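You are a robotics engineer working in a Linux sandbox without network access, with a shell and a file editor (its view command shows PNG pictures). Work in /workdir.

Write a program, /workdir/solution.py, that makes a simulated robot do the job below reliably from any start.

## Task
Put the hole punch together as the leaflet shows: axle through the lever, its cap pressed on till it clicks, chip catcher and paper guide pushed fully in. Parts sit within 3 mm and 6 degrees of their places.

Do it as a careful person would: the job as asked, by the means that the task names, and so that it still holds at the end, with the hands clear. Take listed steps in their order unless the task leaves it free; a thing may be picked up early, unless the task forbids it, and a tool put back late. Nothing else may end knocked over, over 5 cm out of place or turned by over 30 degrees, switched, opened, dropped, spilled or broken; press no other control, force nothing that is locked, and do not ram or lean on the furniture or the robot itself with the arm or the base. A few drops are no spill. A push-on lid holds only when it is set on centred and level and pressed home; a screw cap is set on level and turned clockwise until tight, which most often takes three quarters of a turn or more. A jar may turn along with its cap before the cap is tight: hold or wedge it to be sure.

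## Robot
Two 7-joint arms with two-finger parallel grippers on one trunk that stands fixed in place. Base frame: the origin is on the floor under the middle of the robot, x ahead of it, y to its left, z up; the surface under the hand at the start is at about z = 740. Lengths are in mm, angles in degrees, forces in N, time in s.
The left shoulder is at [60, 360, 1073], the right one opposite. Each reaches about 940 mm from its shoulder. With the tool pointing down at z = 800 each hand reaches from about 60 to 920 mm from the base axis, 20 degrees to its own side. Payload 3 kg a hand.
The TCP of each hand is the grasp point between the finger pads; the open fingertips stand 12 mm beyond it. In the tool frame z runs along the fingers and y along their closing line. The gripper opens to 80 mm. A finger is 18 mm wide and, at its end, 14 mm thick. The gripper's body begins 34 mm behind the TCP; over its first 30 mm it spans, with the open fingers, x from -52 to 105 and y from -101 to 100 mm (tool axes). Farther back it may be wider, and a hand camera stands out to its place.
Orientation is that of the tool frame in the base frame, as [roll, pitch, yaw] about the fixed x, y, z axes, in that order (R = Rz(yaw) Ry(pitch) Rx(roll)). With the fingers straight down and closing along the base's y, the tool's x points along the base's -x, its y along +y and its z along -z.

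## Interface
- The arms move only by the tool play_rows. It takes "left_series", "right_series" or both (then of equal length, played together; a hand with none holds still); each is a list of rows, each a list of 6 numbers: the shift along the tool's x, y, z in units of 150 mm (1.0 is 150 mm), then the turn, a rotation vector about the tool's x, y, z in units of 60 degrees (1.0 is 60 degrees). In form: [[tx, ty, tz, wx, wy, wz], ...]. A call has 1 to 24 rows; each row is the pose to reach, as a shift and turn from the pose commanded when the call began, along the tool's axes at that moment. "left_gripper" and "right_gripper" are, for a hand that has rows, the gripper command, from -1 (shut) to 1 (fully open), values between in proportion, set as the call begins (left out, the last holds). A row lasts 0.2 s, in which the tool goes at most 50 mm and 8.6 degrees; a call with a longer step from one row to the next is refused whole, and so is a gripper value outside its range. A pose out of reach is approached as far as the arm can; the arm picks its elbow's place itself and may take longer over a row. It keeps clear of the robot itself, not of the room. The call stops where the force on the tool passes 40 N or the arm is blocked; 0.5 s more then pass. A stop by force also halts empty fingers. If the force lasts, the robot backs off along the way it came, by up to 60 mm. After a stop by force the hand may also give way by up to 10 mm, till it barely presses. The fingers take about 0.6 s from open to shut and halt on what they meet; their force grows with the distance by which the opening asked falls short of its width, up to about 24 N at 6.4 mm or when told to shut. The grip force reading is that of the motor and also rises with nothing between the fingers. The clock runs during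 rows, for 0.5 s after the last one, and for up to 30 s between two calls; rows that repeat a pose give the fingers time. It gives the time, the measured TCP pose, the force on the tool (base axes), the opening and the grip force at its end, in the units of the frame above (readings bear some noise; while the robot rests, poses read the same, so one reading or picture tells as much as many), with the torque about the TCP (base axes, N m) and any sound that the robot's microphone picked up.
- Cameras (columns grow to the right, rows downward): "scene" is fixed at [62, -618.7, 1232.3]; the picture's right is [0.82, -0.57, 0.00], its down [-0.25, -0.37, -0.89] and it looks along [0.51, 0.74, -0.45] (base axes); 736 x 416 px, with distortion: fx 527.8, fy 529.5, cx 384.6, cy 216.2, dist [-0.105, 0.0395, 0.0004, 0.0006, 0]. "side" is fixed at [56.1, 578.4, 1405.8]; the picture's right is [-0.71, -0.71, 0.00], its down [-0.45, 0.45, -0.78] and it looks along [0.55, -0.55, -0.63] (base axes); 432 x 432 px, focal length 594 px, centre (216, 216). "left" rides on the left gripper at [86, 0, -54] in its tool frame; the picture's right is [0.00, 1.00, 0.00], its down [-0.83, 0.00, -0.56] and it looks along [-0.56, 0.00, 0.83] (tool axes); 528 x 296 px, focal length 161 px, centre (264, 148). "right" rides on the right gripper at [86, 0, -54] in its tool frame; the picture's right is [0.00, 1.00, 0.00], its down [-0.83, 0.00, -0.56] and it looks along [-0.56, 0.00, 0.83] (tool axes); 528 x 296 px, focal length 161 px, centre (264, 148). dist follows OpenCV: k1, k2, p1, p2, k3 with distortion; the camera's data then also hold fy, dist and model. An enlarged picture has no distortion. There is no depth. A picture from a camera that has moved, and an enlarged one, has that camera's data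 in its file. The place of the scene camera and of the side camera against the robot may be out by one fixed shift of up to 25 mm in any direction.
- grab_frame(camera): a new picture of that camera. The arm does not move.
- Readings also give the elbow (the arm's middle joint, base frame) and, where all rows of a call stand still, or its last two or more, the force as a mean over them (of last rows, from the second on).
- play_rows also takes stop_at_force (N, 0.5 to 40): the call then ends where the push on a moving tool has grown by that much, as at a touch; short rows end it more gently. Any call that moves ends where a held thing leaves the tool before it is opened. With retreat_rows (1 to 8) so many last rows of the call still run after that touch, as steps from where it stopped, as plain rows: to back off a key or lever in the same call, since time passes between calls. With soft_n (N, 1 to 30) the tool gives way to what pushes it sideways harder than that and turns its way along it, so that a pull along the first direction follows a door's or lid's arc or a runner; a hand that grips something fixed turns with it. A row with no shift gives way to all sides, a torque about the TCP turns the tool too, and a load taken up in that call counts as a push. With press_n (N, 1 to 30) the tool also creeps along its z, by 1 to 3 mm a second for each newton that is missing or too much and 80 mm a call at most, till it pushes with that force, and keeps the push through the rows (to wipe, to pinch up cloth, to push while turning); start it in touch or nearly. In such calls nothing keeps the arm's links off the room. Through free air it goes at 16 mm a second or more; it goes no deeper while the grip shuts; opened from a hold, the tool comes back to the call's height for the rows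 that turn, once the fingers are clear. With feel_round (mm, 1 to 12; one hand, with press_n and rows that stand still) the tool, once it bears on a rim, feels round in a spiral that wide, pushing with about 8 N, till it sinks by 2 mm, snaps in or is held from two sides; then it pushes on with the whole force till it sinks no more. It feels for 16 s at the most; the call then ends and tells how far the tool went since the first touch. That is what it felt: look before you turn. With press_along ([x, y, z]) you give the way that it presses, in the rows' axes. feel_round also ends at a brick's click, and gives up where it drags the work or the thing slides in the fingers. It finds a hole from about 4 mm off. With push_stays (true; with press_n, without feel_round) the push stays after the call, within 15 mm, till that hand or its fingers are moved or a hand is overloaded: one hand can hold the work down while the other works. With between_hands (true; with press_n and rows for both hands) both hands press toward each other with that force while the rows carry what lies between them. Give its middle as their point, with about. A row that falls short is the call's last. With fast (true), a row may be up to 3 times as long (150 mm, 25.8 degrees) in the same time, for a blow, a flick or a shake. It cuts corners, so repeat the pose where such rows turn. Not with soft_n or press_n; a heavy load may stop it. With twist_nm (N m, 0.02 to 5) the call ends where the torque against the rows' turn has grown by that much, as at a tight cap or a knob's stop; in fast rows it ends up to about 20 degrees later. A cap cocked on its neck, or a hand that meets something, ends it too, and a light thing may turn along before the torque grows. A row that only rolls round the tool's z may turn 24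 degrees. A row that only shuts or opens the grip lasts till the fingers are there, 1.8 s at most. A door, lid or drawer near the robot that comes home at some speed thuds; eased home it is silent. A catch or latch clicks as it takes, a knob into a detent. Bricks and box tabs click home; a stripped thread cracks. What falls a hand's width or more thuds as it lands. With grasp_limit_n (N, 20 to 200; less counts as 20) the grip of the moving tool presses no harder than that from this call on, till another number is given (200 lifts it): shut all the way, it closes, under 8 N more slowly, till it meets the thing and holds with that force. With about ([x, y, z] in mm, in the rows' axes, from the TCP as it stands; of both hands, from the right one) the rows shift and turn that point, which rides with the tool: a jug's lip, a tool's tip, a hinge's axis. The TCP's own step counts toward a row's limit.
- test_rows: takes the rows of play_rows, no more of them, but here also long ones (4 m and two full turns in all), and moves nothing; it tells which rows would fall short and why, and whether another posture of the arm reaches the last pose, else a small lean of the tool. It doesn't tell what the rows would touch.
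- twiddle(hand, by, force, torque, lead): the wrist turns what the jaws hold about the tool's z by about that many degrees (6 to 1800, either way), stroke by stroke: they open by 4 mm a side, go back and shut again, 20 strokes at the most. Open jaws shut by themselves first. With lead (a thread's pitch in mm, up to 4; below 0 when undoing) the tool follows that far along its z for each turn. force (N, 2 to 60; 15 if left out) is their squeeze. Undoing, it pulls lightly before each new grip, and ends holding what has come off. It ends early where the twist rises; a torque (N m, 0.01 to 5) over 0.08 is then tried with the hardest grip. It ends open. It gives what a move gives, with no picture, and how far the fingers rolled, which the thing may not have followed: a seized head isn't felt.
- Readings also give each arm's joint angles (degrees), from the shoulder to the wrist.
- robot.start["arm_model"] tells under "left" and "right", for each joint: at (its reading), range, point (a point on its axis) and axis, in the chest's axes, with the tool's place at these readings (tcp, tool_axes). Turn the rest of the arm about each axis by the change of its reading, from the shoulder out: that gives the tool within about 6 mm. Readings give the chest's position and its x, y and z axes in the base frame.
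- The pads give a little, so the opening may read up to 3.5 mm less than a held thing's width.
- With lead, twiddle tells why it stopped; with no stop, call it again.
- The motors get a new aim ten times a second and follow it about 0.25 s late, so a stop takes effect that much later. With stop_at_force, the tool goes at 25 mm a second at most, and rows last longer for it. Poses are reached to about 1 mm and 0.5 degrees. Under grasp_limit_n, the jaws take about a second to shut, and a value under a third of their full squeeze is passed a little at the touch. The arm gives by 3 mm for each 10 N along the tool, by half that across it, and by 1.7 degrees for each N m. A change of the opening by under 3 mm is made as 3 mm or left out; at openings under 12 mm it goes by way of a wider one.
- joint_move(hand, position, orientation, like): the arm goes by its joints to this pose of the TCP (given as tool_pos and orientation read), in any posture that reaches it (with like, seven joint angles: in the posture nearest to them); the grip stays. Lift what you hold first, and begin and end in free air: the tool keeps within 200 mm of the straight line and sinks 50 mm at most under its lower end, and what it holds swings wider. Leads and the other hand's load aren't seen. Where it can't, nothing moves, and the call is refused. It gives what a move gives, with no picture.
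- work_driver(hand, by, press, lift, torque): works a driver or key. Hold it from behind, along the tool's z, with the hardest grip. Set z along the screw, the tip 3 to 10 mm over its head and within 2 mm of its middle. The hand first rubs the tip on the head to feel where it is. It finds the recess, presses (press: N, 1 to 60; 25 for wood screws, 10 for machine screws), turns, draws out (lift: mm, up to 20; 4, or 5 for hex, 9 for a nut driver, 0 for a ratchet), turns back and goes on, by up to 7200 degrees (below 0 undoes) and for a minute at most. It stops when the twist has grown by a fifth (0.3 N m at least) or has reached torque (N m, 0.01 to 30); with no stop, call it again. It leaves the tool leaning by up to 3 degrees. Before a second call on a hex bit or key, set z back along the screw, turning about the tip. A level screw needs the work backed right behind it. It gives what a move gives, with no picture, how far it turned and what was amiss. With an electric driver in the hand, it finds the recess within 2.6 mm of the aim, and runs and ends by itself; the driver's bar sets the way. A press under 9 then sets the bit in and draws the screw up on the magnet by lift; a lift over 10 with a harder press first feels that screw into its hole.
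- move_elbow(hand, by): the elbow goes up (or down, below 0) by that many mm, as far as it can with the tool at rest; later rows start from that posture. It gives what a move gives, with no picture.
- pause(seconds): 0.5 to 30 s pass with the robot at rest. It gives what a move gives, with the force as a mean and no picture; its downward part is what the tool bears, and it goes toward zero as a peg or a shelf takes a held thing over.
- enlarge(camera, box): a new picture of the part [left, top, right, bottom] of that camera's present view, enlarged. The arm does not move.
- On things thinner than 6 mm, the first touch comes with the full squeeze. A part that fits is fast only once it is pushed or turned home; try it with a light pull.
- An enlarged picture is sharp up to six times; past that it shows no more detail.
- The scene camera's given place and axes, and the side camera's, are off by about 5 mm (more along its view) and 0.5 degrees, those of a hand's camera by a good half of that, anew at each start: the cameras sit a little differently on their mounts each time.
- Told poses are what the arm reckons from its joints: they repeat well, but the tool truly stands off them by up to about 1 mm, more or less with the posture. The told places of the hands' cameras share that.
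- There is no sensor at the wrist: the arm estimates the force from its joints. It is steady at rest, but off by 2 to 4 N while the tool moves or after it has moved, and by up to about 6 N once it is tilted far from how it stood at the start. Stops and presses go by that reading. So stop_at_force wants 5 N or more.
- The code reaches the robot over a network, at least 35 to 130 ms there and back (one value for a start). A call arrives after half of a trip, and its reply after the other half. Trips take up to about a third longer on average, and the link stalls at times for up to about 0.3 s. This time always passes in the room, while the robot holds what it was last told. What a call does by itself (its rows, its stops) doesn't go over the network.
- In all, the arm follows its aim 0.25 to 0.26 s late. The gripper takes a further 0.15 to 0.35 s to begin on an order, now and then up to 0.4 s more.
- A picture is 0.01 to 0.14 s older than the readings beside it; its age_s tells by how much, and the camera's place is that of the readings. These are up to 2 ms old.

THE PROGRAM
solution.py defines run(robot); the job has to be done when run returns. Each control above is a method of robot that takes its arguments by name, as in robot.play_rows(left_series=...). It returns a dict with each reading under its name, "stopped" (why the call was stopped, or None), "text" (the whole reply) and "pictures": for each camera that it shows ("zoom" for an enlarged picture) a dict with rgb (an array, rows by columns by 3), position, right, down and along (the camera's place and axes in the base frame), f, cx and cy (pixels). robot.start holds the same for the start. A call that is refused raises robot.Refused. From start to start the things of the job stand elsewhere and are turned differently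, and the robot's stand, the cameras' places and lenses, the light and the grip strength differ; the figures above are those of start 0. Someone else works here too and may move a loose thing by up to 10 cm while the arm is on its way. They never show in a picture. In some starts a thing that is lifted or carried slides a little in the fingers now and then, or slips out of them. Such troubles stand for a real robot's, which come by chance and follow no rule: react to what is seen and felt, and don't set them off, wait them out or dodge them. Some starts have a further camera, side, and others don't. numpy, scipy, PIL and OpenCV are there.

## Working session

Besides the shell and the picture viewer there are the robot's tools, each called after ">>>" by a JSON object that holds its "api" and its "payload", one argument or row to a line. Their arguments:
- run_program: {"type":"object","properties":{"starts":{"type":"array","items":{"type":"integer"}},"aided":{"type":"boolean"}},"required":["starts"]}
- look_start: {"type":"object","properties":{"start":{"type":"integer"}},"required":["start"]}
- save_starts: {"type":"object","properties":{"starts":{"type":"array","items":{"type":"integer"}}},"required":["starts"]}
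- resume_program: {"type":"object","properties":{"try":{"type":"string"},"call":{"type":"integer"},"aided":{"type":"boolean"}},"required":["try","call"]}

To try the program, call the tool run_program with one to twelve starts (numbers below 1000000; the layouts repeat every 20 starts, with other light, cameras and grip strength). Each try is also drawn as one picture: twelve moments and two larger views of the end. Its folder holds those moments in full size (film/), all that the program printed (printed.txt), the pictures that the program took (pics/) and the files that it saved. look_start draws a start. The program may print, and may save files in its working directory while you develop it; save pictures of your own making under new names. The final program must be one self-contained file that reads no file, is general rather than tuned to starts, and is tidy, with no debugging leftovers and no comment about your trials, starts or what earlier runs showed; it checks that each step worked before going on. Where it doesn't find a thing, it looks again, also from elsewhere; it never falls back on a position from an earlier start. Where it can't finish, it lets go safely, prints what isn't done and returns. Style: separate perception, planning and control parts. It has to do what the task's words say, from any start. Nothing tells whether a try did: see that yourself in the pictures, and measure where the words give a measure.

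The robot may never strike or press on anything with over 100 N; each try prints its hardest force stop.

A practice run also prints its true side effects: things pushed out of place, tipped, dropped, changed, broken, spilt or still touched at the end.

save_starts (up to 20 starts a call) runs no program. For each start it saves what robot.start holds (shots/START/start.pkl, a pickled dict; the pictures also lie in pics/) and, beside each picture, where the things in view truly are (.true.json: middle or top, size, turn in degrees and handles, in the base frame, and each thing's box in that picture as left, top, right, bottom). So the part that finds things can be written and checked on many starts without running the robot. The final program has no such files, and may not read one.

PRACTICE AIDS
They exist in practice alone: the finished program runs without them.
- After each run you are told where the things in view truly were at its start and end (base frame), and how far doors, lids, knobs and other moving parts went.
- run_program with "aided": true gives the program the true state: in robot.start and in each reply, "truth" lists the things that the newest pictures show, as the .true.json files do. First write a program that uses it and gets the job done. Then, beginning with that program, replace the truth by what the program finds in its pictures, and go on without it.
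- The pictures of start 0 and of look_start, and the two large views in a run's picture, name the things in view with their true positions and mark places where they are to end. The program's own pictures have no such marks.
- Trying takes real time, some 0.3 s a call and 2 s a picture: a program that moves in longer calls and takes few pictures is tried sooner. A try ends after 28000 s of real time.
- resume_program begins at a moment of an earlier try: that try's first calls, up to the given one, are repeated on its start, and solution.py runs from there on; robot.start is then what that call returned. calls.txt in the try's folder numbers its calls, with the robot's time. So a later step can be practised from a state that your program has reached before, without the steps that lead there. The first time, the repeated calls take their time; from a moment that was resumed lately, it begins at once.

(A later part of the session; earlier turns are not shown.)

>>> {"api": "run_program", "payload": {
  "starts": [200,202,204,205,209]
}}

```text
start 200: the program ran to its end; ended at 1193 s after 568 calls; force stops 0; side effects: none; picture: runs/039_start200/film.png
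truly, at the start (base frame, mm): return spring middle [458.0, 116.0, 750.0], turned 160.0 degrees; punch pin middle [652.0, 136.0, 754.0], turned 15.0 degrees; return spring middle [654.0, -55.0, 758.0], turned 86.0 degrees; punch pin middle [536.0, -151.0, 754.0], turned 166.0 degrees; punch lever middle [660.0, 237.0, 771.0], turned -180.0 degrees; lever axle middle [704.0, -141.0, 766.0], turned -180.0 degrees; chip catcher middle [424.0, -195.0, 758.0], turned -166.0 degrees; paper guide middle [475.0, 296.0, 763.0], turned 10.0 degrees; axle cap middle [579.0, -219.0, 761.0], turned 146.0 degrees; punch frame middle [630.0, 35.0, 795.0], turned -90.0 degrees; teal t-shirt middle [562.0, 477.0, 784.0], its own corners (two of the hem, then the upper outer ends) [[570.0, 383.0, 743.0], [544.0, 487.0, 742.0], [691.0, 397.0, 752.0], [503.0, 408.0, 741.0]], the middle of its top edge [594.0, 587.0, 744.0], 12% lying open; punch kit board middle [600.0, 35.0, 754.0], turned -90.0 degrees
truly, at the end (base frame, mm): return spring middle [659.0, 64.0, 803.0], turned 154.0 degrees; punch pin middle [676.0, -13.0, 798.0], turned 86.0 degrees; return spring middle [678.0, -13.0, 803.0], turned 34.0 degrees; punch pin middle [659.0, 65.0, 798.0], turned 60.0 degrees; punch lever middle [646.0, 21.0, 837.0], turned -77.0 degrees; lever axle middle [705.0, -141.0, 766.0], turned -180.0 degrees; chip catcher middle [424.0, -195.0, 758.0], turned -166.0 degrees; paper guide middle [475.0, 296.0, 763.0], turned 10.0 degrees; axle cap middle [579.0, -219.0, 761.0], turned 146.0 degrees; teal t-shirt middle [562.0, 477.0, 784.0], its own corners (two of the hem, then the upper outer ends) [[570.0, 383.0, 743.0], [544.0, 487.0, 742.0], [691.0, 397.0, 752.0], [503.0, 408.0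, 741.0]], the middle of its top edge [594.0, 587.0, 744.0], 12% lying open
Setback: a move was stopped: stopped in row 12 (left hand): the held thing left the tool; the commanded pose is now the measured one.
Setback: practice drop.
Setback: the fingers do not get down to the lever.
Setback: the frame is not where it was.

start 202: the program ran to its end; ended at 666 s after 301 calls; force stops 0; side effects: none; picture: runs/039_start202/film.png
truly, at the start (base frame, mm): return spring middle [670.0, 130.0, 758.0], turned -89.0 degrees; punch pin middle [463.0, 33.0, 750.0], turned -117.0 degrees; return spring middle [590.0, 133.0, 758.0], turned 90.0 degrees; punch pin middle [435.0, -23.0, 746.0], turned -50.0 degrees; punch lever middle [660.0, 237.0, 771.0], turned -180.0 degrees; lever axle middle [704.0, -141.0, 766.0], turned -180.0 degrees; chip catcher middle [464.0, -140.0, 760.0], turned -100.0 degrees; paper guide middle [504.0, 306.0, 762.0], turned -28.0 degrees; axle cap middle [579.0, -219.0, 761.0], turned 146.0 degrees; teal t-shirt middle [562.0, 477.0, 784.0], its own corners (two of the hem, then the upper outer ends) [[570.0, 383.0, 743.0], [544.0, 487.0, 742.0], [691.0, 397.0, 752.0], [503.0, 408.0, 741.0]], the middle of its top edge [594.0, 587.0, 744.0], 12% lying open; punch frame middle [630.0, 35.0, 795.0], turned -90.0 degrees; punch kit board middle [600.0, 35.0, 754.0], turned -90.0 degrees
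truly, at the end (base frame, mm): return spring middle [645.0, -5.0, 803.0], turned 2.0 degrees; punch pin middle [463.0, 33.0, 750.0], turned -117.0 degrees; return spring middle [646.0, 75.0, 803.0], turned 131.0 degrees; punch pin middle [435.0, -23.0, 746.0], turned -50.0 degrees; punch lever middle [660.0, 237.0, 771.0], turned -180.0 degrees; lever axle middle [704.0, -141.0, 766.0], turned -180.0 degrees; chip catcher middle [464.0, -140.0, 760.0], turned -100.0 degrees; paper guide middle [504.0, 306.0, 762.0], turned -28.0 degrees; axle cap middle [579.0, -219.0, 761.0], turned 146.0 degrees; teal t-shirt middle [562.0, 477.0, 784.0], its own corners (two of the hem, then the upper outer ends) [[570.0, 383.0, 743.0], [544.0, 487.0, 742.0], [691.0, 397.0, 752.0], [503.0, 408.0, 741.0]], the middle of its top edge [594.0, 587.0, 744.0], 12% lying open
Setback: practice drop.

start 204: the program ran to its end; ended at 936 s after 440 calls; force stops 0; side effects: none; picture: runs/039_start204/film.png
truly, at the start (base frame, mm): return spring middle [529.0, -30.0, 758.0], turned -38.0 degrees; punch pin middle [713.0, -98.0, 754.0], turned -105.0 degrees; return spring middle [690.0, 87.0, 758.0], turned -172.0 degrees; punch pin middle [623.0, -316.0, 750.0], turned 3.0 degrees; punch lever middle [710.0, 186.0, 771.0], turned -180.0 degrees; lever axle middle [754.0, -192.0, 766.0], turned -180.0 degrees; chip catcher middle [503.0, -265.0, 757.0], turned 87.0 degrees; paper guide middle [504.0, 187.0, 761.0], turned -4.0 degrees; axle cap middle [629.0, -269.0, 761.0], turned 146.0 degrees; punch frame middle [680.0, -15.0, 795.0], turned -90.0 degrees; punch kit board middle [650.0, -15.0, 754.0], turned -90.0 degrees; hole punch leaflet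 middle [940.0, 59.0, 873.0], turned -89.0 degrees; teal t-shirt middle [612.0, 427.0, 784.0], its own corners (two of the hem, then the upper outer ends) [[620.0, 333.0, 743.0], [594.0, 437.0, 742.0], [741.0, 346.0, 752.0], [553.0, 358.0, 741.0]], the middle of its top edge [644.0, 537.0, 744.0], 12% lying open
truly, at the end (base frame, mm): return spring middle [696.0, -55.0, 803.0], turned -5.0 degrees; punch pin middle [695.0, -55.0, 799.0], turned 129.0 degrees; return spring middle [695.0, 25.0, 803.0], turned -87.0 degrees; punch pin middle [696.0, 25.0, 799.0], turned 56.0 degrees; punch lever middle [710.0, 186.0, 771.0], turned -180.0 degrees; lever axle middle [754.0, -191.0, 766.0], turned -180.0 degrees; chip catcher middle [503.0, -265.0, 757.0], turned 87.0 degrees; paper guide middle [504.0, 187.0, 761.0], turned -4.0 degrees; axle cap middle [629.0, -269.0, 761.0], turned 146.0 degrees; teal t-shirt middle [612.0, 427.0, 784.0], its own corners (two of the hem, then the upper outer ends) [[620.0, 333.0, 743.0], [594.0, 437.0, 742.0], [741.0, 346.0, 752.0], [553.0, 358.0, 741.0]], the middle of its top edge [644.0, 537.0, 744.0], 12% lying open
Setback: practice drop.
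Setback: a move was stopped: stopped in row 7 (right hand): the held thing left the tool; the commanded pose is now the measured one.

start 205: the program ran to its end; ended at 1509 s after 606 calls; force stops 0; side effects: none; picture: runs/039_start205/film.png
truly, at the start (base frame, mm): return spring middle [741.0, 120.0, 750.0], turned 125.0 degrees; punch pin middle [663.0, -138.0, 754.0], turned -107.0 degrees; return spring middle [653.0, -210.0, 758.0], turned -22.0 degrees; punch pin middle [580.0, -91.0, 754.0], turned -70.0 degrees; punch lever middle [660.0, 262.0, 760.0], turned -54.0 degrees; lever axle middle [704.0, -141.0, 766.0], turned -180.0 degrees; chip catcher middle [596.0, -328.0, 753.0], turned 52.0 degrees; paper guide middle [527.0, 230.0, 762.0], turned -105.0 degrees; axle cap middle [579.0, -219.0, 761.0], turned 146.0 degrees; punch frame middle [630.0, 35.0, 795.0], turned -90.0 degrees; punch kit board middle [600.0, 35.0, 754.0], turned -90.0 degrees; hole punch leaflet middle [897.0, 76.0, 873.0], turned -92.0 degrees; teal t-shirt middle [562.0, 477.0, 784.0], its own corners (two of the hem, then the upper outer ends) [[570.0, 383.0, 743.0], [544.0, 487.0, 742.0], [691.0, 397.0, 752.0], [503.0, 408.0, 741.0]], the middle of its top edge [594.0, 587.0, 744.0], 12% lying open
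truly, at the end (base frame, mm): return spring middle [646.0, -5.0, 803.0], turned 95.0 degrees; punch pin middle [663.0, -138.0, 754.0], turned -107.0 degrees; return spring middle [646.0, 75.0, 803.0], turned 158.0 degrees; punch pin middle [580.0, -91.0, 754.0], turned -70.0 degrees; punch lever middle [655.0, 257.0, 760.0], turned -55.0 degrees; lever axle middle [704.0, -141.0, 766.0], turned -180.0 degrees; chip catcher middle [596.0, -328.0, 753.0], turned 52.0 degrees; paper guide middle [527.0, 230.0, 762.0], turned -105.0 degrees; axle cap middle [579.0, -219.0, 761.0], turned 146.0 degrees; teal t-shirt middle [562.0, 477.0, 784.0], its own corners (two of the hem, then the upper outer ends) [[570.0, 383.0, 743.0], [544.0, 487.0, 742.0], [691.0, 397.0, 752.0], [503.0, 408.0, 741.0]], the middle of its top edge [594.0, 587.0, 744.0], 12% lying open
truly, parts that move: clipboard clip turns from 0 (shut) to 30 (open) degrees: -0 at the start, -0 to -0 on the way, -0 at the end
Setback: practice drop.
Setback: the fingers do not get down to the spring.
Setback: the spring cannot be gripped.
Setback: the fingers do not get down to the spring.
Setback: the spring cannot be gripped.

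start 209: the program ran to its end; ended at 585 s after 280 calls; force stops 0; side effects: none; picture: runs/039_start209/film.png
truly, at the start (base frame, mm): return spring middle [645.0, 134.0, 758.0], turned 3.0 degrees; punch pin middle [653.0, -107.0, 754.0], turned 30.0 degrees; return spring middle [458.0, 112.0, 750.0], turned 8.0 degrees; punch pin middle [606.0, -105.0, 754.0], turned 73.0 degrees; punch lever middle [647.0, 253.0, 760.0], turned -41.0 degrees; lever axle middle [704.0, -142.0, 766.0], turned -180.0 degrees; chip catcher middle [352.0, -35.0, 753.0], turned 113.0 degrees; paper guide middle [463.0, 282.0, 762.0], turned 165.0 degrees; axle cap middle [579.0, -219.0, 761.0], turned 146.0 degrees; punch frame middle [630.0, 35.0, 795.0], turned -90.0 degrees; teal t-shirt middle [562.0, 477.0, 784.0], its own corners (two of the hem, then the upper outer ends) [[570.0, 383.0, 743.0], [544.0, 487.0, 742.0], [691.0, 396.0, 752.0], [503.0, 408.0, 741.0]], the middle of its top edge [594.0, 587.0, 744.0], 12% lying open; hole punch leaflet middle [904.0, -31.0, 873.0], turned -87.0 degrees; punch kit board middle [600.0, 35.0, 754.0], turned -90.0 degrees
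truly, at the end (base frame, mm): return spring middle [641.0, -1.0, 803.0], turned 93.0 degrees; punch pin middle [646.0, 79.0, 799.0], turned 43.0 degrees; return spring middle [646.0, 80.0, 803.0], turned -11.0 degrees; punch pin middle [641.0, -1.0, 799.0], turned 82.0 degrees; punch lever middle [647.0, 253.0, 760.0], turned -41.0 degrees; lever axle middle [704.0, -141.0, 766.0], turned -180.0 degrees; chip catcher middle [352.0, -35.0, 753.0], turned 113.0 degrees; paper guide middle [463.0, 282.0, 762.0], turned 165.0 degrees; axle cap middle [579.0, -219.0, 761.0], turned 146.0 degrees; teal t-shirt middle [562.0, 477.0, 784.0], its own corners (two of the hem, then the upper outer ends) [[570.0, 383.0, 743.0], [544.0, 487.0, 742.0], [691.0, 396.0, 752.0], [503.0, 408.0, 741.0]], the middle of its top edge [594.0, 587.0, 744.0], 12% lying open
Setback: practice drop.
```

```bash
cd /workdir/dev; cp -r src src_bak14; cat build.py; cat src/60_job.py
```

```text
import sys,glob,os
D=os.path.dirname(os.path.abspath(__file__))
def text(extra=(),skip=()):
    t=''.join(open(f).read() for f in sorted(glob.glob(D+'/src/*.py')) if not any(k in f for k in skip))
    return t+''.join('\n'+open(f).read() for f in extra)
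if __name__=='__main__':
    open(D+'/../solution.py','w').write(text(sys.argv[1:]))


# ======================================================================================================================
# The job
# ======================================================================================================================

STEPS = ("spring", "pin", "lever", "axle", "cap", "catcher", "guide")
ON_BOARD, SLIDING = (3, 3, 1.2, 0.15, 0.15, 1), (0.6, 0.6, 0.4, 0.05, 0.05, 0.3)
GIVE = 0.55
HOME = 1.8
SETBACKS = 14
PECKS = [(0, 0, 0), (0, 0, 1.8), (0, 0, -1.8), (1.6, 0, 0), (-1.6, 0, 0)]


class Assembly(Cell):
    """Picks the parts up and fits them. `frame` is the frame as the last close pictures showed it."""

    def __init__(self, robot):
        super().__init__(robot)
        self.frame = self.carried = self.last_sight = self.watcher = None
        self.last_seen, self.sightings = np.zeros(3), []

    # ---- Taking and leaving

    def pick(self, thing, plan):
        """Grips a part and lifts it, unless a last look shows it to lie the other way round."""
        arm, scene = plan.arm, self.scene
        self.park(arm.other)
        target = plan.origin @ plan.grasp
        up = unit(Z - target[:3, 1] * target[2, 1])
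        arm.jaws(plan.width + SLACK + 1)
        self.travel(arm, shifted(target, 35 * up))
        view = self.picture(arm, cube(apply(thing.pose, thing.shape.corners), 6))
        body = Body(thing.shape, plan.origin, (1.5, 1.5, 0.05 if thing.kind in ROUND else 1, 0.2, 0.2, 2))
        if body.outline(view).lengths.sum() > 30:
            body.search([view], (5, 5, 0, 0, 0, 0), np.ones(6), 1, 0.2)
            if body.share(refine([view], [body], (1.5, 1, 0.7), view.station)) < 0.12:
                raise Setback(f"the {thing.kind} is no longer there")
        thing.pose = right_way_round([view], body.pose, body.pose) if thing.kind == "cap" else body.pose
        if thing.pose is not body.pose:
            return
        target = body.pose @ plan.grasp
        arm.line(shifted(target, 20 * up))
        stopped = arm.reach(target, 5, stop_at_force=8)
        if gap(arm.tool, target)[0] > 2.5:
            arm.shunned.append(target)
            if stopped:
                tips = fingers_shape(round(arm.opening)).skin(1.5)
                scene.bumps = np.vstack([scene.bumps, apply(arm.tool, tips[tips[:, 2] > 11])])
            raise Setback(f"the fingers do not get down to the {thing.kind}")
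        grip = inverse(shifted(target, (arm.tool - target)[:3, 3])) @ body.pose
        grip[1, 3] = inverse(plan.grasp)[1, 3]
        arm.jaws(0)
        if not plan.narrowest < arm.opening < plan.width + 2:
            arm.jaws(plan.width + SLACK)
            raise Setback(f"the {thing.kind} is not gripped")
        scene.things.remove(thing)
        scene.forgive()
        arm.load, self.carried = Body(thing.shape, grip, IN_HAND, arm.hand), (thing, plan)
        self.last_sight, self.sightings = self.picture(arm, cube(apply(arm.tool @ grip, thing.shape.corners), 15)), []
        if arm.shift(30 * Z, 8):
            raise Setback(f"the {thing.kind} did not come up")

    def let_go(self):
        thing, plan = self.carried
        arm = plan.arm
        thing.pose = arm.tool @ arm.load.pose
        self.scene.things.append(thing)
        self.carried = arm.load = arm.way_out = None
        arm.jaws(plan.width + SLACK - 2)
        arm.shift(40 * Z, 10)

    def put_down(self, target):
        arm = self.carried[1].arm
        self.travel(arm, shifted(target, 20 * Z))
        arm.line(shifted(target, 0.3 * Z), 3, stop_at_force=6)
        self.let_go()

    def hover(self, arm, tool, opening):
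        self.park(arm.other)
        arm.jaws(opening)
        self.travel(arm, shifted(tool, 40 * Z))
        arm.way_out = arm.tool

    def drag_frame(self, arm, tool, shift):
        self.hover(arm, tool, WALL_OPENING)
        if arm.reach(tool, 5, stop_at_force=8):
            raise Setback("the fingers do not get down to the frame")
        arm.jaws(0)
        arm.shift(shift, 3, stop_at_force=14)
        arm.jaws(WALL_OPENING)
        self.scene.move_frame(shifted(self.scene.frame, (arm.tool - tool)[:3, 3]))
        arm.way_out = shifted(arm.tool, 40 * Z)

    def rake(self, thing, arm, tool, shift):
        self.hover(arm, tool, 0)
        arm.reach(shifted(tool, 9 * Z), 8, stop_at_force=8)
        if arm.line(shifted(tool, Z), 1, stop_at_force=6):
            arm.shift(-2 * Z, 1)
        arm.shift(shift, 3, stop_at_force=12)
        arm.way_out = shifted(arm.tool, 40 * Z)
        self.scene.things.remove(thing)
        self.search_at(apply(self.scene.frame, (-15, 0, 21)), thing.kind)

    def make_room(self, thing):
        """Slides the frame away from a part that cannot be gripped beside it, or draws one that lies on it to its front."""
        scene = self.scene
        if thing.kind in SMALL and scene.is_on_frame(thing.middle):
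            move, plan = functools.partial(self.rake, thing), plan_rake(scene, self.arms, thing)
        else:
            move, plan = self.drag_frame, plan_drag(scene, self.arms, thing)
        if plan:
            move(*plan)
            return
        if len(scene.bumps):
            scene.forgive()
        else:
            scene.dismiss(thing)
        raise Setback(f"the {thing.kind} cannot be gripped")

    # ---- Fitting

    def track_frame(self, views, trusted, again=False):
        """Fits the frame to close pictures, and returns them with their cameras corrected."""
        self.frame = Body(SHAPES["frame"], *((self.frame.pose, SLIDING) if again else (self.scene.frame, ON_BOARD)))
        self.frame.search(views, (14, 14, 0, 0, 0, 4.5), np.full(6, 1.5), 1.5, 0.5 if again else 0.05)
        views = refine(views if again else register(views, self.frame, trusted), [self.frame], (3, 2, 1.2), trusted)
        if self.frame.share(views) < 0.22:
            raise Setback("the frame is not where it was")
        before = [place for _, place in self.scene.solids()]
        self.scene.move_frame(self.frame.pose)
        for view in views:
            view.blockers = [item for item in view.blockers if not any(item[1] is old for old in before)] + self.scene.solids()
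        return views

    def measure(self, arm, views, again=False):
        """Fits the frame and the part in the hand to pictures of both, of which the first is that hand's own.

        When it is done again, the other hand has not moved since, and its camera's pose is known from the last time.
        """
        for view in views:
            if again and view.station is not arm.station:
                view.camera = self.watcher
        views = self.track_frame(views, arm.station, again)
        (thing, plan), load, expected, fits = self.carried, arm.load, arm.load.pose, []
        slid = load.has_slid(self.last_sight, views[0])
        earlier, frame = [] if slid else self.sightings, self.frame.pose
        for slip in (0.02 if again else 0.4, 1, 2.5)[:2 + slid]:
            for load.pose, load.spreads in grip_guesses(thing.kind, load, expected, views, slip, not again):
                self.frame.pose = frame
                corrected = refine(views, [self.frame, load], (2, 1.5, 1, 0.7, 0.5), arm.station)
                borne_out, length = load.support(corrected)
                merit = (borne_out + 0.35 * length * load.share(earlier)) / (1 + 0.1 * slip)
                merit -= (slip >= 1) * (20 if again or not slid else 3)
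                fits.append((merit, borne_out / length, load.pose, self.frame.pose, corrected))
        _, share, load.pose, self.frame.pose, views = max(fits, key=lambda fit: fit[0])
        self.last_sight, self.watcher = views[0], views[-1].camera
        self.sightings = earlier if again and not slid else views
        if slid and share < 0.13 and not again:
            load.pose = expected
            raise Setback(f"the {thing.kind} is not in the hand as it should be")
        if slid and pad_insets(apply(load.pose, plan.contact)).max() < 1.5:
            raise Setback(f"the {thing.kind} is about to slip out of the fingers")

    def tool_on(self, place, like=None):
        """The tool pose that holds the carried part at a pose on the frame."""
        thing, plan = self.carried
        return tool_for(thing.kind, plan.arm.load.pose, self.frame.pose @ place, plan.arm.tool if like is None else like)

    def tool_at(self, distance, like=None):
        """The tool pose that holds the carried part at a distance from home."""
        return self.tool_on(self.carried[1].seat.before(distance), like)

    def line_up(self):
        """Takes the carried part through the stages of its seat with both cameras on it; tells whether it went in."""
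        thing, plan = self.carried
        arm, helper, seat = plan.arm, plan.arm.other, plan.seat
        self.frame = Body(SHAPES["frame"], self.scene.frame, ON_BOARD)
        focus = apply(self.frame.pose, seat.mouth(helper.side))

        def pictures(camera):
            held = apply(arm.tool @ arm.load.pose, thing.shape.corners)
            if thing.kind in ("spring", "pin"):
                zones = [np.vstack([held, cube(focus, 32)])]
            elif camera is arm:
                zones = [np.vstack([held, cube(focus, 50)])]
            else:
                zones = [np.vstack([held, cube([focus, apply(self.frame.pose, 30 * Z)], 45)]), cube(focus, 28)]
            return [self.picture(camera, zone) for zone in zones]

        self.travel(arm, self.tool_at(seat.stages[0], plan.goal @ plan.grasp))
        views = pictures(arm)
        subjects = [(self.frame.shape, self.frame.pose, 35), (thing.shape, arm.tool @ arm.load.pose, 65)]
        for _ in self.tour(helper, focus, subjects, 190, [views[0].camera[:3, 3]], self.frame.pose[:3, :3] @ seat.way):
            views += pictures(helper)
        self.measure(arm, views)
        last = self.tool_at(plan.short)
        if gap(arm.load.pose, inverse(plan.grasp))[1] > 8 and np.isinf(Terrain(self.scene).hand_costs(last, plan.width + 6)[0]):
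            raise Setback(f"the {thing.kind} has slid in the fingers")
        arm.way_out = self.tool_at(seat.stages[0])
        for stage, nearer in zip(seat.stages, seat.stages[1:]):
            enough = max(nearer, seat.fall)
            arm.reach(self.tool_at(stage))
            for place in seat.path(stage, nearer):
                stopped = arm.reach(self.tool_on(place), 4, stop_at_force=8)
                if stopped and gap(arm.tool, self.tool_at(nearer))[0] > enough - nearer + 2:
                    return False
            self.measure(arm, pictures(arm) + pictures(helper), again=True)
            if seat.offsets(inverse(self.frame.pose) @ arm.tool @ arm.load.pose)[0] > enough + 3:
                return False
        return self.feed_in() if seat.brace else True

    def feed_in(self):
        """Slides the carried part into the frame while the other hand holds against it; tells whether it went in.

        If its tip meets the wall, it is tried a little higher, lower and to the sides.
        """
        plan = self.carried[1]
        arm, seat, grip = plan.arm, plan.seat, plan.arm.load.pose
        force = 6 if self.carried[0].kind == "axle" else 12
        arm.reach(self.tool_at(seat.stages[-1]))
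        self.brace(arm.other, seat, self.tool_at(plan.short))
        for offset in PECKS:
            arm.load.pose = with_tip_moved(grip, arm.tool[:3, :3].T @ self.frame.pose[:3, :3] @ offset)
            start = self.tool_at(seat.stages[-1])
            arm.reach(start)
            stopped = arm.line(self.tool_at(seat.stages[-1] - 22), 1, stop_at_force=force)
            if not stopped or gap(arm.tool, start)[0] > 19:
                return True
            arm.line(start)
        arm.load.pose = grip
        return False

    def insert(self):
        """Takes the carried part to its seat and lets it go there."""
        thing, plan = self.carried
        arm, seat = plan.arm, plan.seat
        if not any(self.line_up() for _ in range(3)):
            raise Setback(f"the {thing.kind} does not go in")
        if plan.short:
            arm.line(self.tool_at(plan.short), 5, stop_at_force=15)
        elif seat.brace:
            thing.clicked = self.push(arm, self.tool_at(0), seat)
        self.let_go()
        thing.seat, thing.short = seat, max(seat.offsets(inverse(self.frame.pose) @ thing.pose)[0] - seat.fall, 0)
        self.scene.move_frame(self.frame.pose)

    def touch(self, arm, point, direction, opening, short, without=(), other_goal=None):
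        """Brings the fingertips to a distance from where they would bear on an upright face, and returns that pose."""
        other = arm.other
        goals = np.array([other.tool, other.tool if other_goal is None else other_goal])
        other_balls = other.kinematics.balls(other.kinematics.solve(goals, other.angles)[0])
        target = plan_touch(arm, Terrain(self.scene, without), point, direction, opening, other_balls)
        if target is None:
            raise Setback("there is no room for the fingers")
        arm.withdraw()
        arm.jaws(opening)
        self.travel(arm, shifted(target, -(short + 10) * direction))
        arm.way_out = arm.tool
        arm.reach(shifted(target, -short * direction), 3, stop_at_force=8)
        return target

    def brace(self, arm, seat, other_goal=None):
        point, opening = seat.brace
        against = -self.frame.pose[:3, :3] @ seat.way
        self.touch(arm, apply(self.frame.pose, point), against, opening, 0.5, other_goal=other_goal)

    def push(self, arm, home, seat):
        """Pushes toward the tool pose at which a part is home, and on against the other hand; tells whether it clicked."""
        way = self.frame.pose[:3, :3] @ seat.way
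        arm.line(shifted(home, -6 * way), 8, stop_at_force=17)
        clicked, give = arm.clicked(), GIVE * seat.force * way
        return arm.press((home - arm.tool)[:3, 3] + give, -give, seat.force) or clicked

    def press_home(self, thing):
        """Pushes a part that sticks out of the frame with the fingertips, while the other hand holds against it."""
        seat = thing.seat
        arm = next(arm for arm in self.arms if arm.hand in seat.hands)
        end = apply(self.frame.pose @ seat.pose, GRIPS[thing.kind][0][0][:3, 3] * (0, 1, 1) + thing.shape.corners[:, 0].max() * X)
        self.park(arm)
        self.brace(arm.other, seat)
        home = self.touch(arm, end, self.frame.pose[:3, :3] @ seat.way, 0, max(thing.short, 0) + 3, [thing])
        thing.clicked = self.push(arm, home, seat) or thing.clicked
        thing.short = 0.0
        for hand in (arm, arm.other):
            hand.withdraw()

    def examine(self, thing, least_share=0.22):
        """Looks whether a fitted part is on its seat and how far from home; if it is not, it counts as loose."""
        scene, seat, eyes = self.scene, thing.seat, []
        depths = np.arange(-1, 2) if thing.kind == "spring" else np.arange(-6, max(seat.stages[:3][-1], thing.short + 10))
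        for _ in range(2):
            end = apply(thing.pose, GRIPS[thing.kind][0][0][:3, 3])
            arm = self.nearer_arm(end)
            mouth = apply(scene.frame, seat.mouth(arm.side))
            subjects = [(thing.shape, thing.pose, 50), (SHAPES["frame"], scene.frame, 50)]
            zone = np.vstack([cube(mouth, 40), cube(end, 25)])
            views = self.two_views(arm, (mouth + end) / 2, subjects, zone, 190, eyes)
            views = self.track_frame(views, views[0].station)
            body = Body(thing.shape, self.frame.pose @ seat.pose, (1, 1, 1, 1.5, 1.5, 1.5))
            body.choose(views, np.array([self.frame.pose @ seat.before(depth) for depth in depths]), 1.2,
                        np.exp(-0.2 * np.minimum(np.abs(depths - thing.short) / 5, 1)))
            thing.share = body.share(refine(views, [body], (2, 1.5, 1, 0.7), views[0].station))
            short, aside = seat.offsets(inverse(self.frame.pose) @ body.pose)
            if thing.share > least_share and aside < 3 and (seat.brace or thing.kind == "spring" or abs(short) < 2.8):
                thing.short = short if seat.brace else 0.0
                thing.pose = self.frame.pose @ seat.before(thing.short)
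                return
            eyes = [view.camera[:3, 3] for view in views]
        thing.seat, thing.pose = None, body.pose
        raise Setback(f"the {thing.kind} is not on its seat")

    def secure(self, thing):
        """Checks a fitted part, and presses it home if it is to be pushed and is not."""
        self.examine(thing)
        for presses in range(3):
            silent = thing.kind == "cap" and not thing.clicked and not presses
            if not thing.seat.brace or (thing.short < HOME and not silent):
                return
            self.press_home(thing)
            self.examine(thing)
        if thing.short >= HOME:
            raise Setback(f"the {thing.kind} does not go home")

    def fell_into_place(self, kind):
        """Looks whether a part that was lost sits on a free seat."""
        for seat in self.scene.free_seats(kind):
            thing = Thing(kind, self.scene.frame @ seat.pose)
            thing.seat = seat
            self.scene.things.append(thing)
            try:
                self.examine(thing, 0.3)
            except Setback:
                self.scene.things.remove(thing)
            else:
                self.secure(thing)
                return True
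        return False

    def locate(self, kind):
        """A loose part of this kind, seen from close by, or None if it turns out to be on its seat."""
        thing = self.confirm(kind)
        if thing is None:
            self.survey()
            thing = self.confirm(kind)
        if thing is None and self.fell_into_place(kind):
            return None
        for spot in hiding_places(self.scene, self.last_seen):
            if thing is None:
                self.search_at(spot, kind)
                thing = self.confirm(kind)
        if thing is None:
            self.scene.forgive()
            raise Setback(f"no {kind} is to be found")
        return thing

    def fit(self, kind):
        """Takes a part one leg of its way: to its seat, or to a place where it can be gripped better."""
        thing = self.locate(kind)
        if thing is None:
            return
        self.last_seen = thing.middle
        plan = plan_transfer(self.scene, self.arms, thing, self.scene.free_seats(kind))
        if plan is None:
            self.make_room(thing)
            return
        self.pick(thing, plan)
        if self.carried and plan.seat:
            self.insert()
            self.secure(thing)
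        elif self.carried:
            self.put_down(plan_rest(self.scene, plan.arm, kind) if plan.goal is None else plan.goal @ plan.grasp)

    # ---- The whole job

    def clear_hands(self):
        """Puts down what is carried and takes both hands away."""
        if self.carried:
            thing, plan = self.carried
            if plan.arm.opening < plan.narrowest:
                self.carried = plan.arm.load = None
                self.last_seen = plan.arm.tool[:3, 3]
            plan.arm.withdraw()
            self.park(plan.arm.other)
            if self.carried:
                self.put_down(plan_rest(self.scene, plan.arm, thing.kind))
        for arm in sorted(self.arms, key=lambda arm: -arm.tool[2, 3]):
            self.park(arm)

    def missing(self):
        return [kind for kind in STEPS for _ in range(KIT[kind] - len(self.scene.fitted(kind)))]

    def review(self):
        """Checks the parts that nothing holds in yet, unless the lever hides them, and the seats into which one may fall."""
        if any(self.scene.is_on_frame(thing.middle, 30) for thing in self.scene.loose("lever")):
            return
        step = STEPS.index((self.missing() or STEPS[-1:])[0])
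        for kind in STEPS[max(step - 1, 0):step + 1]:
            for thing in self.scene.fitted(kind):
                self.secure(thing)
        if KIT[STEPS[step]] > 1:
            self.fell_into_place(STEPS[step])

    def work(self):
        """Takes stock and fits what is missing."""
        resumed = self.scene.board is not None
        if resumed:
            self.clear_hands()
        self.survey()
        if resumed:
            self.review()
        for _ in range(4 * len(self.missing())):
            if self.missing():
                self.fit(self.missing()[0])
        self.clear_hands()

    def give_up(self):
        """Lets go of everything as safely as can be, and tells what is left to do."""
        for _ in range(3 * (self.scene.board is not None)):
            with contextlib.suppress(Setback):
                self.clear_hands()
        short = [thing.kind for thing in self.scene.things if thing.seat and thing.seat.brace and thing.short >= HOME]
        print("Not done:", ", ".join(short + self.missing()) or "the last check")


def run(robot):
    assembly = Assembly(robot)
    for _ in range(SETBACKS):
        try:
            assembly.work()
        except Setback as setback:
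            print(f"Setback: {setback}.")
        else:
            if not assembly.missing():
                return
    assembly.give_up()
```

```bash
cd /workdir/dev; cat src/50_cell.py src/40_arm.py
```

```text
# ======================================================================================================================
# Control: both arms at the table
# ======================================================================================================================

LEAST_SHARES = {"cap": (0.16, 0.25), "spring": (0.23, 0.29)}
CLEAR_HEIGHT = 1060


def cube(centres, half):
    """The corners of a box round each of the points."""
    return (np.reshape(centres, (-1, 1, 3)) + half * np.array(list(itertools.product((-1, 1), repeat=3)))).reshape(-1, 3)


class Cell:
    """The two arms and what is known of the table; moves among the things and looks at them."""

    def __init__(self, robot):
        self.arms = left, right = Arm(robot, "left"), Arm(robot, "right")
        left.other, right.other = right, left
        self.scene = Scene()

    def travel(self, arm, target, terrain=None, tolerance=6):
        """Takes a hand to a pose, over whatever is in the way; failing that, from a fresh start at its home."""
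        terrain = terrain or Terrain(self.scene)
        arm.withdraw()
        for attempt in range(2):
            if attempt:
                self.park(arm, terrain)
            poses = plan_route(arm, terrain, target)
            if poses:
                self.follow(arm, poses)
                if max(gap(arm.tool, target)) < tolerance and not arm.is_cramped():
                    return
        arm.shunned.append(target)
        raise Setback("the arm does not get there")

    @staticmethod
    def follow(arm, poses, **options):
        arm.station = object()
        stopped = arm.play(poses + poses[-1:] * 2, **options)
        if stopped:
            if "force" in stopped:
                arm.shunned.append(poses[-1])
            raise Setback(f"a move was stopped: {stopped}")
        arm.raise_elbow()

    def park(self, arm, terrain=None, yielding=False):
        """Takes a hand home; the other one makes way first if it must and is free to."""
        arm.withdraw()
        for attempt in range(4):
            if gap(arm.tool, arm.home)[0] < 10:
                break
            terrain, other = terrain or Terrain(self.scene), arm.other
            poses = plan_route(arm, terrain, arm.home)
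            if poses is None and not (yielding or other.load or other.way_out is not None):
                self.park(other, terrain, True)
                poses = plan_route(arm, terrain, arm.home)
            if poses and attempt < 2:
                self.follow(arm, poses)
            else:
                self.grope_home(arm, terrain, attempt)
        if gap(arm.tool, arm.home)[0] > 100:
            raise Setback("the arm does not get home")
        if np.abs(arm.angles - arm.parked).max() > 40:
            arm.straighten()

    def grope_home(self, arm, terrain, attempt):
        """Heads home when there is no roomy way: by a tight one, by an even turn of all joints, or from high up."""
        poses = attempt < 2 and plan_route(arm, terrain, arm.home, 5)
        if not poses:
            arm.shift(max((CLEAR_HEIGHT if attempt else 950) - arm.tool[2, 3], 0) * Z, stop_at_force=12)
        if not poses and attempt and arm.tool[2, 3] > CLEAR_HEIGHT - 30:
            arm.straighten()
        else:
            self.follow(arm, poses or joint_route(arm, arm.parked, arm.home), stop_at_force=12)

    def nearer_arm(self, point):
        """The arm on the point's side, with the other one out of its way."""
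        arm = self.arms[0 if point[1] > 0.6 * self.scene.board[1, 3] else 1]
        self.park(arm.other)
        return arm

    def picture(self, arm, points):
        return arm.view(arm.enlargement(*arm.framing(points)), self.scene.solids())

    def viewpoints(self, arm, terrain, focus, subjects, distance, eyes=(), way=np.zeros(3)):
        """Tool poses from which a camera sees the subjects well, at the distance or farther off; the best first."""
        other = arm.other
        _, joints, _ = other.kinematics.forward(other.angles[None])
        forearm = Shape()
        forearm.round(joints[0, 3], joints[0, 4], 65, edges=False)
        blockers = self.scene.solids() + other.solids() + [(SHAPES["camera"], other.tool), (forearm.finish(), np.eye(4))]
        tools = plan_views(arm, terrain, focus, subjects, blockers, eyes, way, distance + np.array([0, 55, 120]))
        if not len(tools):
            raise Setback("there is no place to look from")
        return tools

    def face(self, arm, terrain, tools):
        """Takes a hand near enough to the first of the viewpoints that it can get to."""
        arm.withdraw()
        for tool in tools[:6]:
            poses = plan_route(arm, terrain, tool)
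            if poses:
                self.follow(arm, poses)
                distance, angle = gap(arm.tool, tool)
                if distance < 40 and angle < 20:
                    return
                self.park(arm, terrain)
        self.travel(arm, tools[0], terrain, 40)

    def tour(self, arm, focus, subjects, distance, eyes=(), way=np.zeros(3)):
        """Stops at two viewpoints on different sides of the subjects, the better one last."""
        terrain = Terrain(self.scene)
        best = self.viewpoints(arm, terrain, focus, subjects, distance, eyes, way)
        second = self.viewpoints(arm, terrain, focus, subjects, distance, [*eyes, apply(best[0], MOUNT[:3, 3])], way)
        for tools in (second, best):
            self.face(arm, terrain, tools)
            yield

    def two_views(self, arm, focus, subjects, zone, distance, eyes=()):
        return [self.picture(arm, zone) for _ in self.tour(arm, focus, subjects, distance, eyes)][::-1]

    def get_bearings(self):
        """Calibrates the cameras and finds the frame roughly."""
        for arm in self.arms:
            arm.shift(max(1100 - arm.tool[2, 3], 0) * Z)
            self.follow(arm, between(arm.tool, hand_pose((560, arm.side * 260, 1130), 0, -21)))
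            arm.calibrate()
        for x in (560, 400, 700):
            for arm in self.arms:
                self.follow(arm, between(arm.tool, hand_pose((x, arm.side * 260, 1130), 0, -21)))
            spot = blue_spot([arm.wide_view() for arm in self.arms], TABLE_HEIGHT + BOARD_THICKNESS)
            if spot is not None:
                return spot
        raise Setback("the frame is not to be seen")

    def survey(self):
        """Finds the frame and all loose parts from above, and the first time also what stands about them."""
        scene, first = self.scene, self.scene.board is None
        centre = self.get_bearings() - 50 * X if first else scene.board[:3, 3] - 20 * X
        for arm in sorted(self.arms, key=lambda arm: arm.side * (arm.tool[1, 3] - centre[1])):
            target = hand_pose(centre + (0, arm.side * 170, 380), 0, -21)
            if first:
                self.follow(arm, between(arm.tool, target))
            else:
                self.travel(arm, target, tolerance=20)
            arm.jaws(80)
        wides = [arm.wide_view() for arm in self.arms]
        views = [arm.view(arm.mosaic((37, 100, 163))) for arm in self.arms]
        frame = find_frame(scene, views, blue_spot(wides, centre[2]))
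        if frame is None:
            raise Setback("the frame is not to be seen")
        if first:
            scene.board, scene.first_frame = find_board(views, frame), frame
            scene.leaflet, scene.clutter = find_leaflet(scene, wides), find_clutter(scene, wides)
        scene.move_frame(frame)
        find_parts(scene, views)

    def search_at(self, spot, kind):
        """Looks for a kind of part round a spot, from close by."""
        arm, terrain = self.nearer_arm(spot), Terrain(self.scene)
        try:
            self.face(arm, terrain, self.viewpoints(arm, terrain, spot, [(SHAPES["patch"], pose(spot), np.inf)], 250))
        except Setback:
            return
        view = arm.view(arm.mosaic((94, 157)), self.scene.solids())
        add_parts(self.scene, kind, [top_view(self.scene, view, spot - 150, spot + 150, spot[2] + 6)], 0.25)

    def inspect(self, thing):
        """Looks at a loose part from two sides; tells whether it is there, and corrects its pose."""
        zone = cube(apply(thing.pose, thing.shape.corners), 10)
        subjects = [(thing.shape, thing.pose, np.inf)]
        views = self.two_views(self.nearer_arm(thing.middle), thing.middle, subjects, zone, 155 + thing.shape.extent)
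        found = recognise(self.scene, thing, views)
        thing.pose, thing.share = self.scene.snap(thing.kind, found.pose), found.share
        low_down, high_up = LEAST_SHARES.get(thing.kind, (0.25, 0.25))
        least = low_down if thing.middle[2] < self.scene.frame[2, 3] + 40 else high_up
        return found.share > least and self.scene.has_room_for(thing)

    def confirm(self, kind):
        """A loose part of this kind that a close look bears out, if there is one."""
        for thing in self.scene.loose(kind):
            if self.inspect(thing):
                return thing
            self.scene.dismiss(thing)
        return None


# ======================================================================================================================
# Control: one arm
# ======================================================================================================================

ROWS = 24
RELIEF = 0.4


class Setback(Exception):
    """Something did not go as planned."""


class Arm:
    """An arm with its gripper and camera.

    `load` is the body that it holds, `way_out` the pose by which it leaves, and `shunned` are poses that it did not reach.
    """

    def __init__(self, robot, hand):
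        self.robot, self.hand = robot, hand
        self.side = 1 if hand == "left" else -1
        self.kinematics = Kinematics(robot.start, hand)
        self.home = hand_pose((430, self.side * 440, 1100), -self.side * 25, -15)
        self.parked = self.kinematics.postures(self.home[None])[0][0]
        self.mount, self.station, self.shunned = MOUNT, object(), []
        self.load = self.way_out = self.other = None
        self.read(robot.start)

    def read(self, reply):
        rotation = Rotation.from_euler("xyz", reply[self.hand + "_orientation"], degrees=True).as_matrix()
        self.tool = pose(reply[self.hand + "_tool_pos"], rotation)
        self.angles = np.array(reply[self.hand + "_joint angles"], float)
        self.opening = reply[self.hand + "_gripper_width"]
        self.force = np.array(reply[self.hand + "_force"], float)

    def call(self, control, **arguments):
        """Runs one of the robot's controls; returns why it was stopped, if it was."""
        try:
            self.reply = control(**arguments)
        except self.robot.Refused as refusal:
            raise Setback(f"a move was refused: {refusal}") from refusal
        for arm in (self, self.other):
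            arm.read(self.reply)
        return self.reply["stopped"]

    def series(self, poses):
        return {self.hand + "_series": [(as_six(inverse(self.tool) @ p) / np.repeat([150, 60], 3)).tolist() for p in poses]}

    def play(self, poses, **options):
        """Moves through poses, as far as the arm keeps up with them; returns why it was stopped, if it was."""
        for first in range(0, len(poses), ROWS):
            distance, angle = gap(self.tool, poses[first])
            if distance > 49.5 or angle > 8.5:
                break
            stopped = self.call(self.robot.play_rows, **self.series(poses[first:first + ROWS]), **options)
            if stopped:
                return stopped
        return None

    def press(self, shift, other_shift, force):
        """Moves both hands at once until one of them pushes with the force, and eases off; tells whether it clicked."""
        def move(shares, shifts, **options):
            for arm, offset in zip((self, self.other), shifts):
                options |= arm.series([shifted(arm.tool, share * offset) for share in shares])
            self.call(self.robot.play_rows, **options)

        move(np.arange(1, ROWS + 1) / ROWS, (shift, other_shift), stop_at_force=force)
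        clicked = self.clicked()
        for _ in range(3):
            squeeze = (self.other.force - self.force) @ unit(shift) / 2
            if squeeze > 6:
                move((0.5, 1), np.outer((-1, 1), RELIEF * squeeze * unit(shift)))
                clicked = clicked or self.clicked()
        return clicked

    def clicked(self):
        return any(sound in str(self.reply.get("heard")) for sound in ("snap", "click"))

    def line(self, target, step=30.0, **options):
        return self.play(between(self.tool, target, step, step / 4) + [target], **options)

    def shift(self, offset, step=30.0, **options):
        return self.line(shifted(self.tool, offset), step, **options)

    def reach(self, target, step=10.0, **options):
        """Moves straight to a pose nearby and takes up what is left of the way."""
        stopped = self.line(target, step, **options)
        for _ in range(2):
            distance, angle = gap(self.tool, target)
            if not stopped and distance + 2 * angle > 0.6:
                stopped = self.line(target, step, **options)
        return stopped

    def withdraw(self):
        """Backs out of a tight place, if it is in one."""
        way_out, self.way_out = self.way_out, None
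        if way_out is not None:
            self.line(way_out, 8)

    def raise_elbow(self):
        """Brings the elbow back up if it has swung far to one side."""
        for _ in range(3):
            if 45 < abs(self.angles[2]) < 135 and abs(self.angles[1]) > 20:
                self.call(self.robot.move_elbow, hand=self.hand, by=300)

    def is_cramped(self):
        """Whether the wrist has flipped over and is at the end of its range."""
        return self.angles[5] < self.kinematics.low[5] + 10

    def straighten(self):
        """Goes home by its joints and takes up the usual posture again; if that is refused, it tries in short legs."""
        self.station = object()
        for legs in (1, 6):
            postures = np.linspace(self.angles, self.parked, legs + 1)[1:]
            with contextlib.suppress(Setback):
                for posture, tool in zip(postures, self.kinematics.forward(postures)[0]):
                    self.call(self.robot.joint_move, hand=self.hand, position=tool[:3, 3].tolist(), like=posture.tolist(),
                              orientation=Rotation.from_matrix(tool[:3, :3]).as_euler("xyz", degrees=True).tolist())
                return

    def jaws(self, opening):
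        self.play([self.tool] * 3, **{self.hand + "_gripper": float(np.clip(opening / 40 - 1, -1, 1))})

    def balls(self):
        return self.kinematics.balls(self.angles, self.load)

    def solids(self):
        """The hand's shapes and poses, with its load."""
        opening = round(self.opening)
        return [(fingers_shape(opening), self.tool), (SHAPES["palm"], self.tool)] + (
            [(self.load.shape, self.tool @ self.load.pose)] if self.load else [])

    def enlargement(self, centre, zoom):
        half = np.round(WIDE_SIZE / zoom / 2)
        centre = np.round(np.clip(centre, half, WIDE_SIZE - half))
        box = [int(v) for v in np.r_[centre - half, centre + half]]
        return self.robot.enlarge(camera=self.hand, box=box)["pictures"]["zoom"]

    def mosaic(self, rows):
        """One sharp picture from a pair of enlargements at each of these rows of the camera's view."""
        return stitch([self.enlargement((column, row), 4) for row in rows for column in (204, 324)])

    def framing(self, points):
        """The middle and the zoom of the largest enlargement that shows these points."""
        local = apply(inverse(self.tool @ self.mount), points)
        pixels = np.clip(WIDE_SIZE / 2 + WIDE_FOCAL * local[:, :2] / np.maximum(local[:, 2:], 20), 0, WIDE_SIZE)
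        zoom = np.min(WIDE_SIZE / (np.ptp(pixels, axis=0) + 4))
        return (pixels.min(axis=0) + pixels.max(axis=0)) / 2, np.clip(zoom, 1.2, 6)

    def view(self, picture, blockers=()):
        tools = {arm.hand: arm.tool for arm in (self, self.other)}
        blockers = list(blockers) + self.solids() + self.other.solids() + [(SHAPES["camera"], self.other.tool)]
        return View(picture, self.tool @ self.mount, tools, self.station, blockers)

    def wide_view(self):
        return self.view(self.robot.grab_frame(camera=self.hand)["pictures"][self.hand])

    def calibrate(self):
        """Finds the camera's true pose on the tool from pictures of the fingers."""
        shots = []
        for opening, zoom in ((14, 4.0), (80, 2.3)):
            self.jaws(opening)
            self.play([self.tool] * 3)
            shots.append((View(self.enlargement((264, 218), zoom), np.eye(4)), self.opening))
        self.mount = fit_mount(shots)
```

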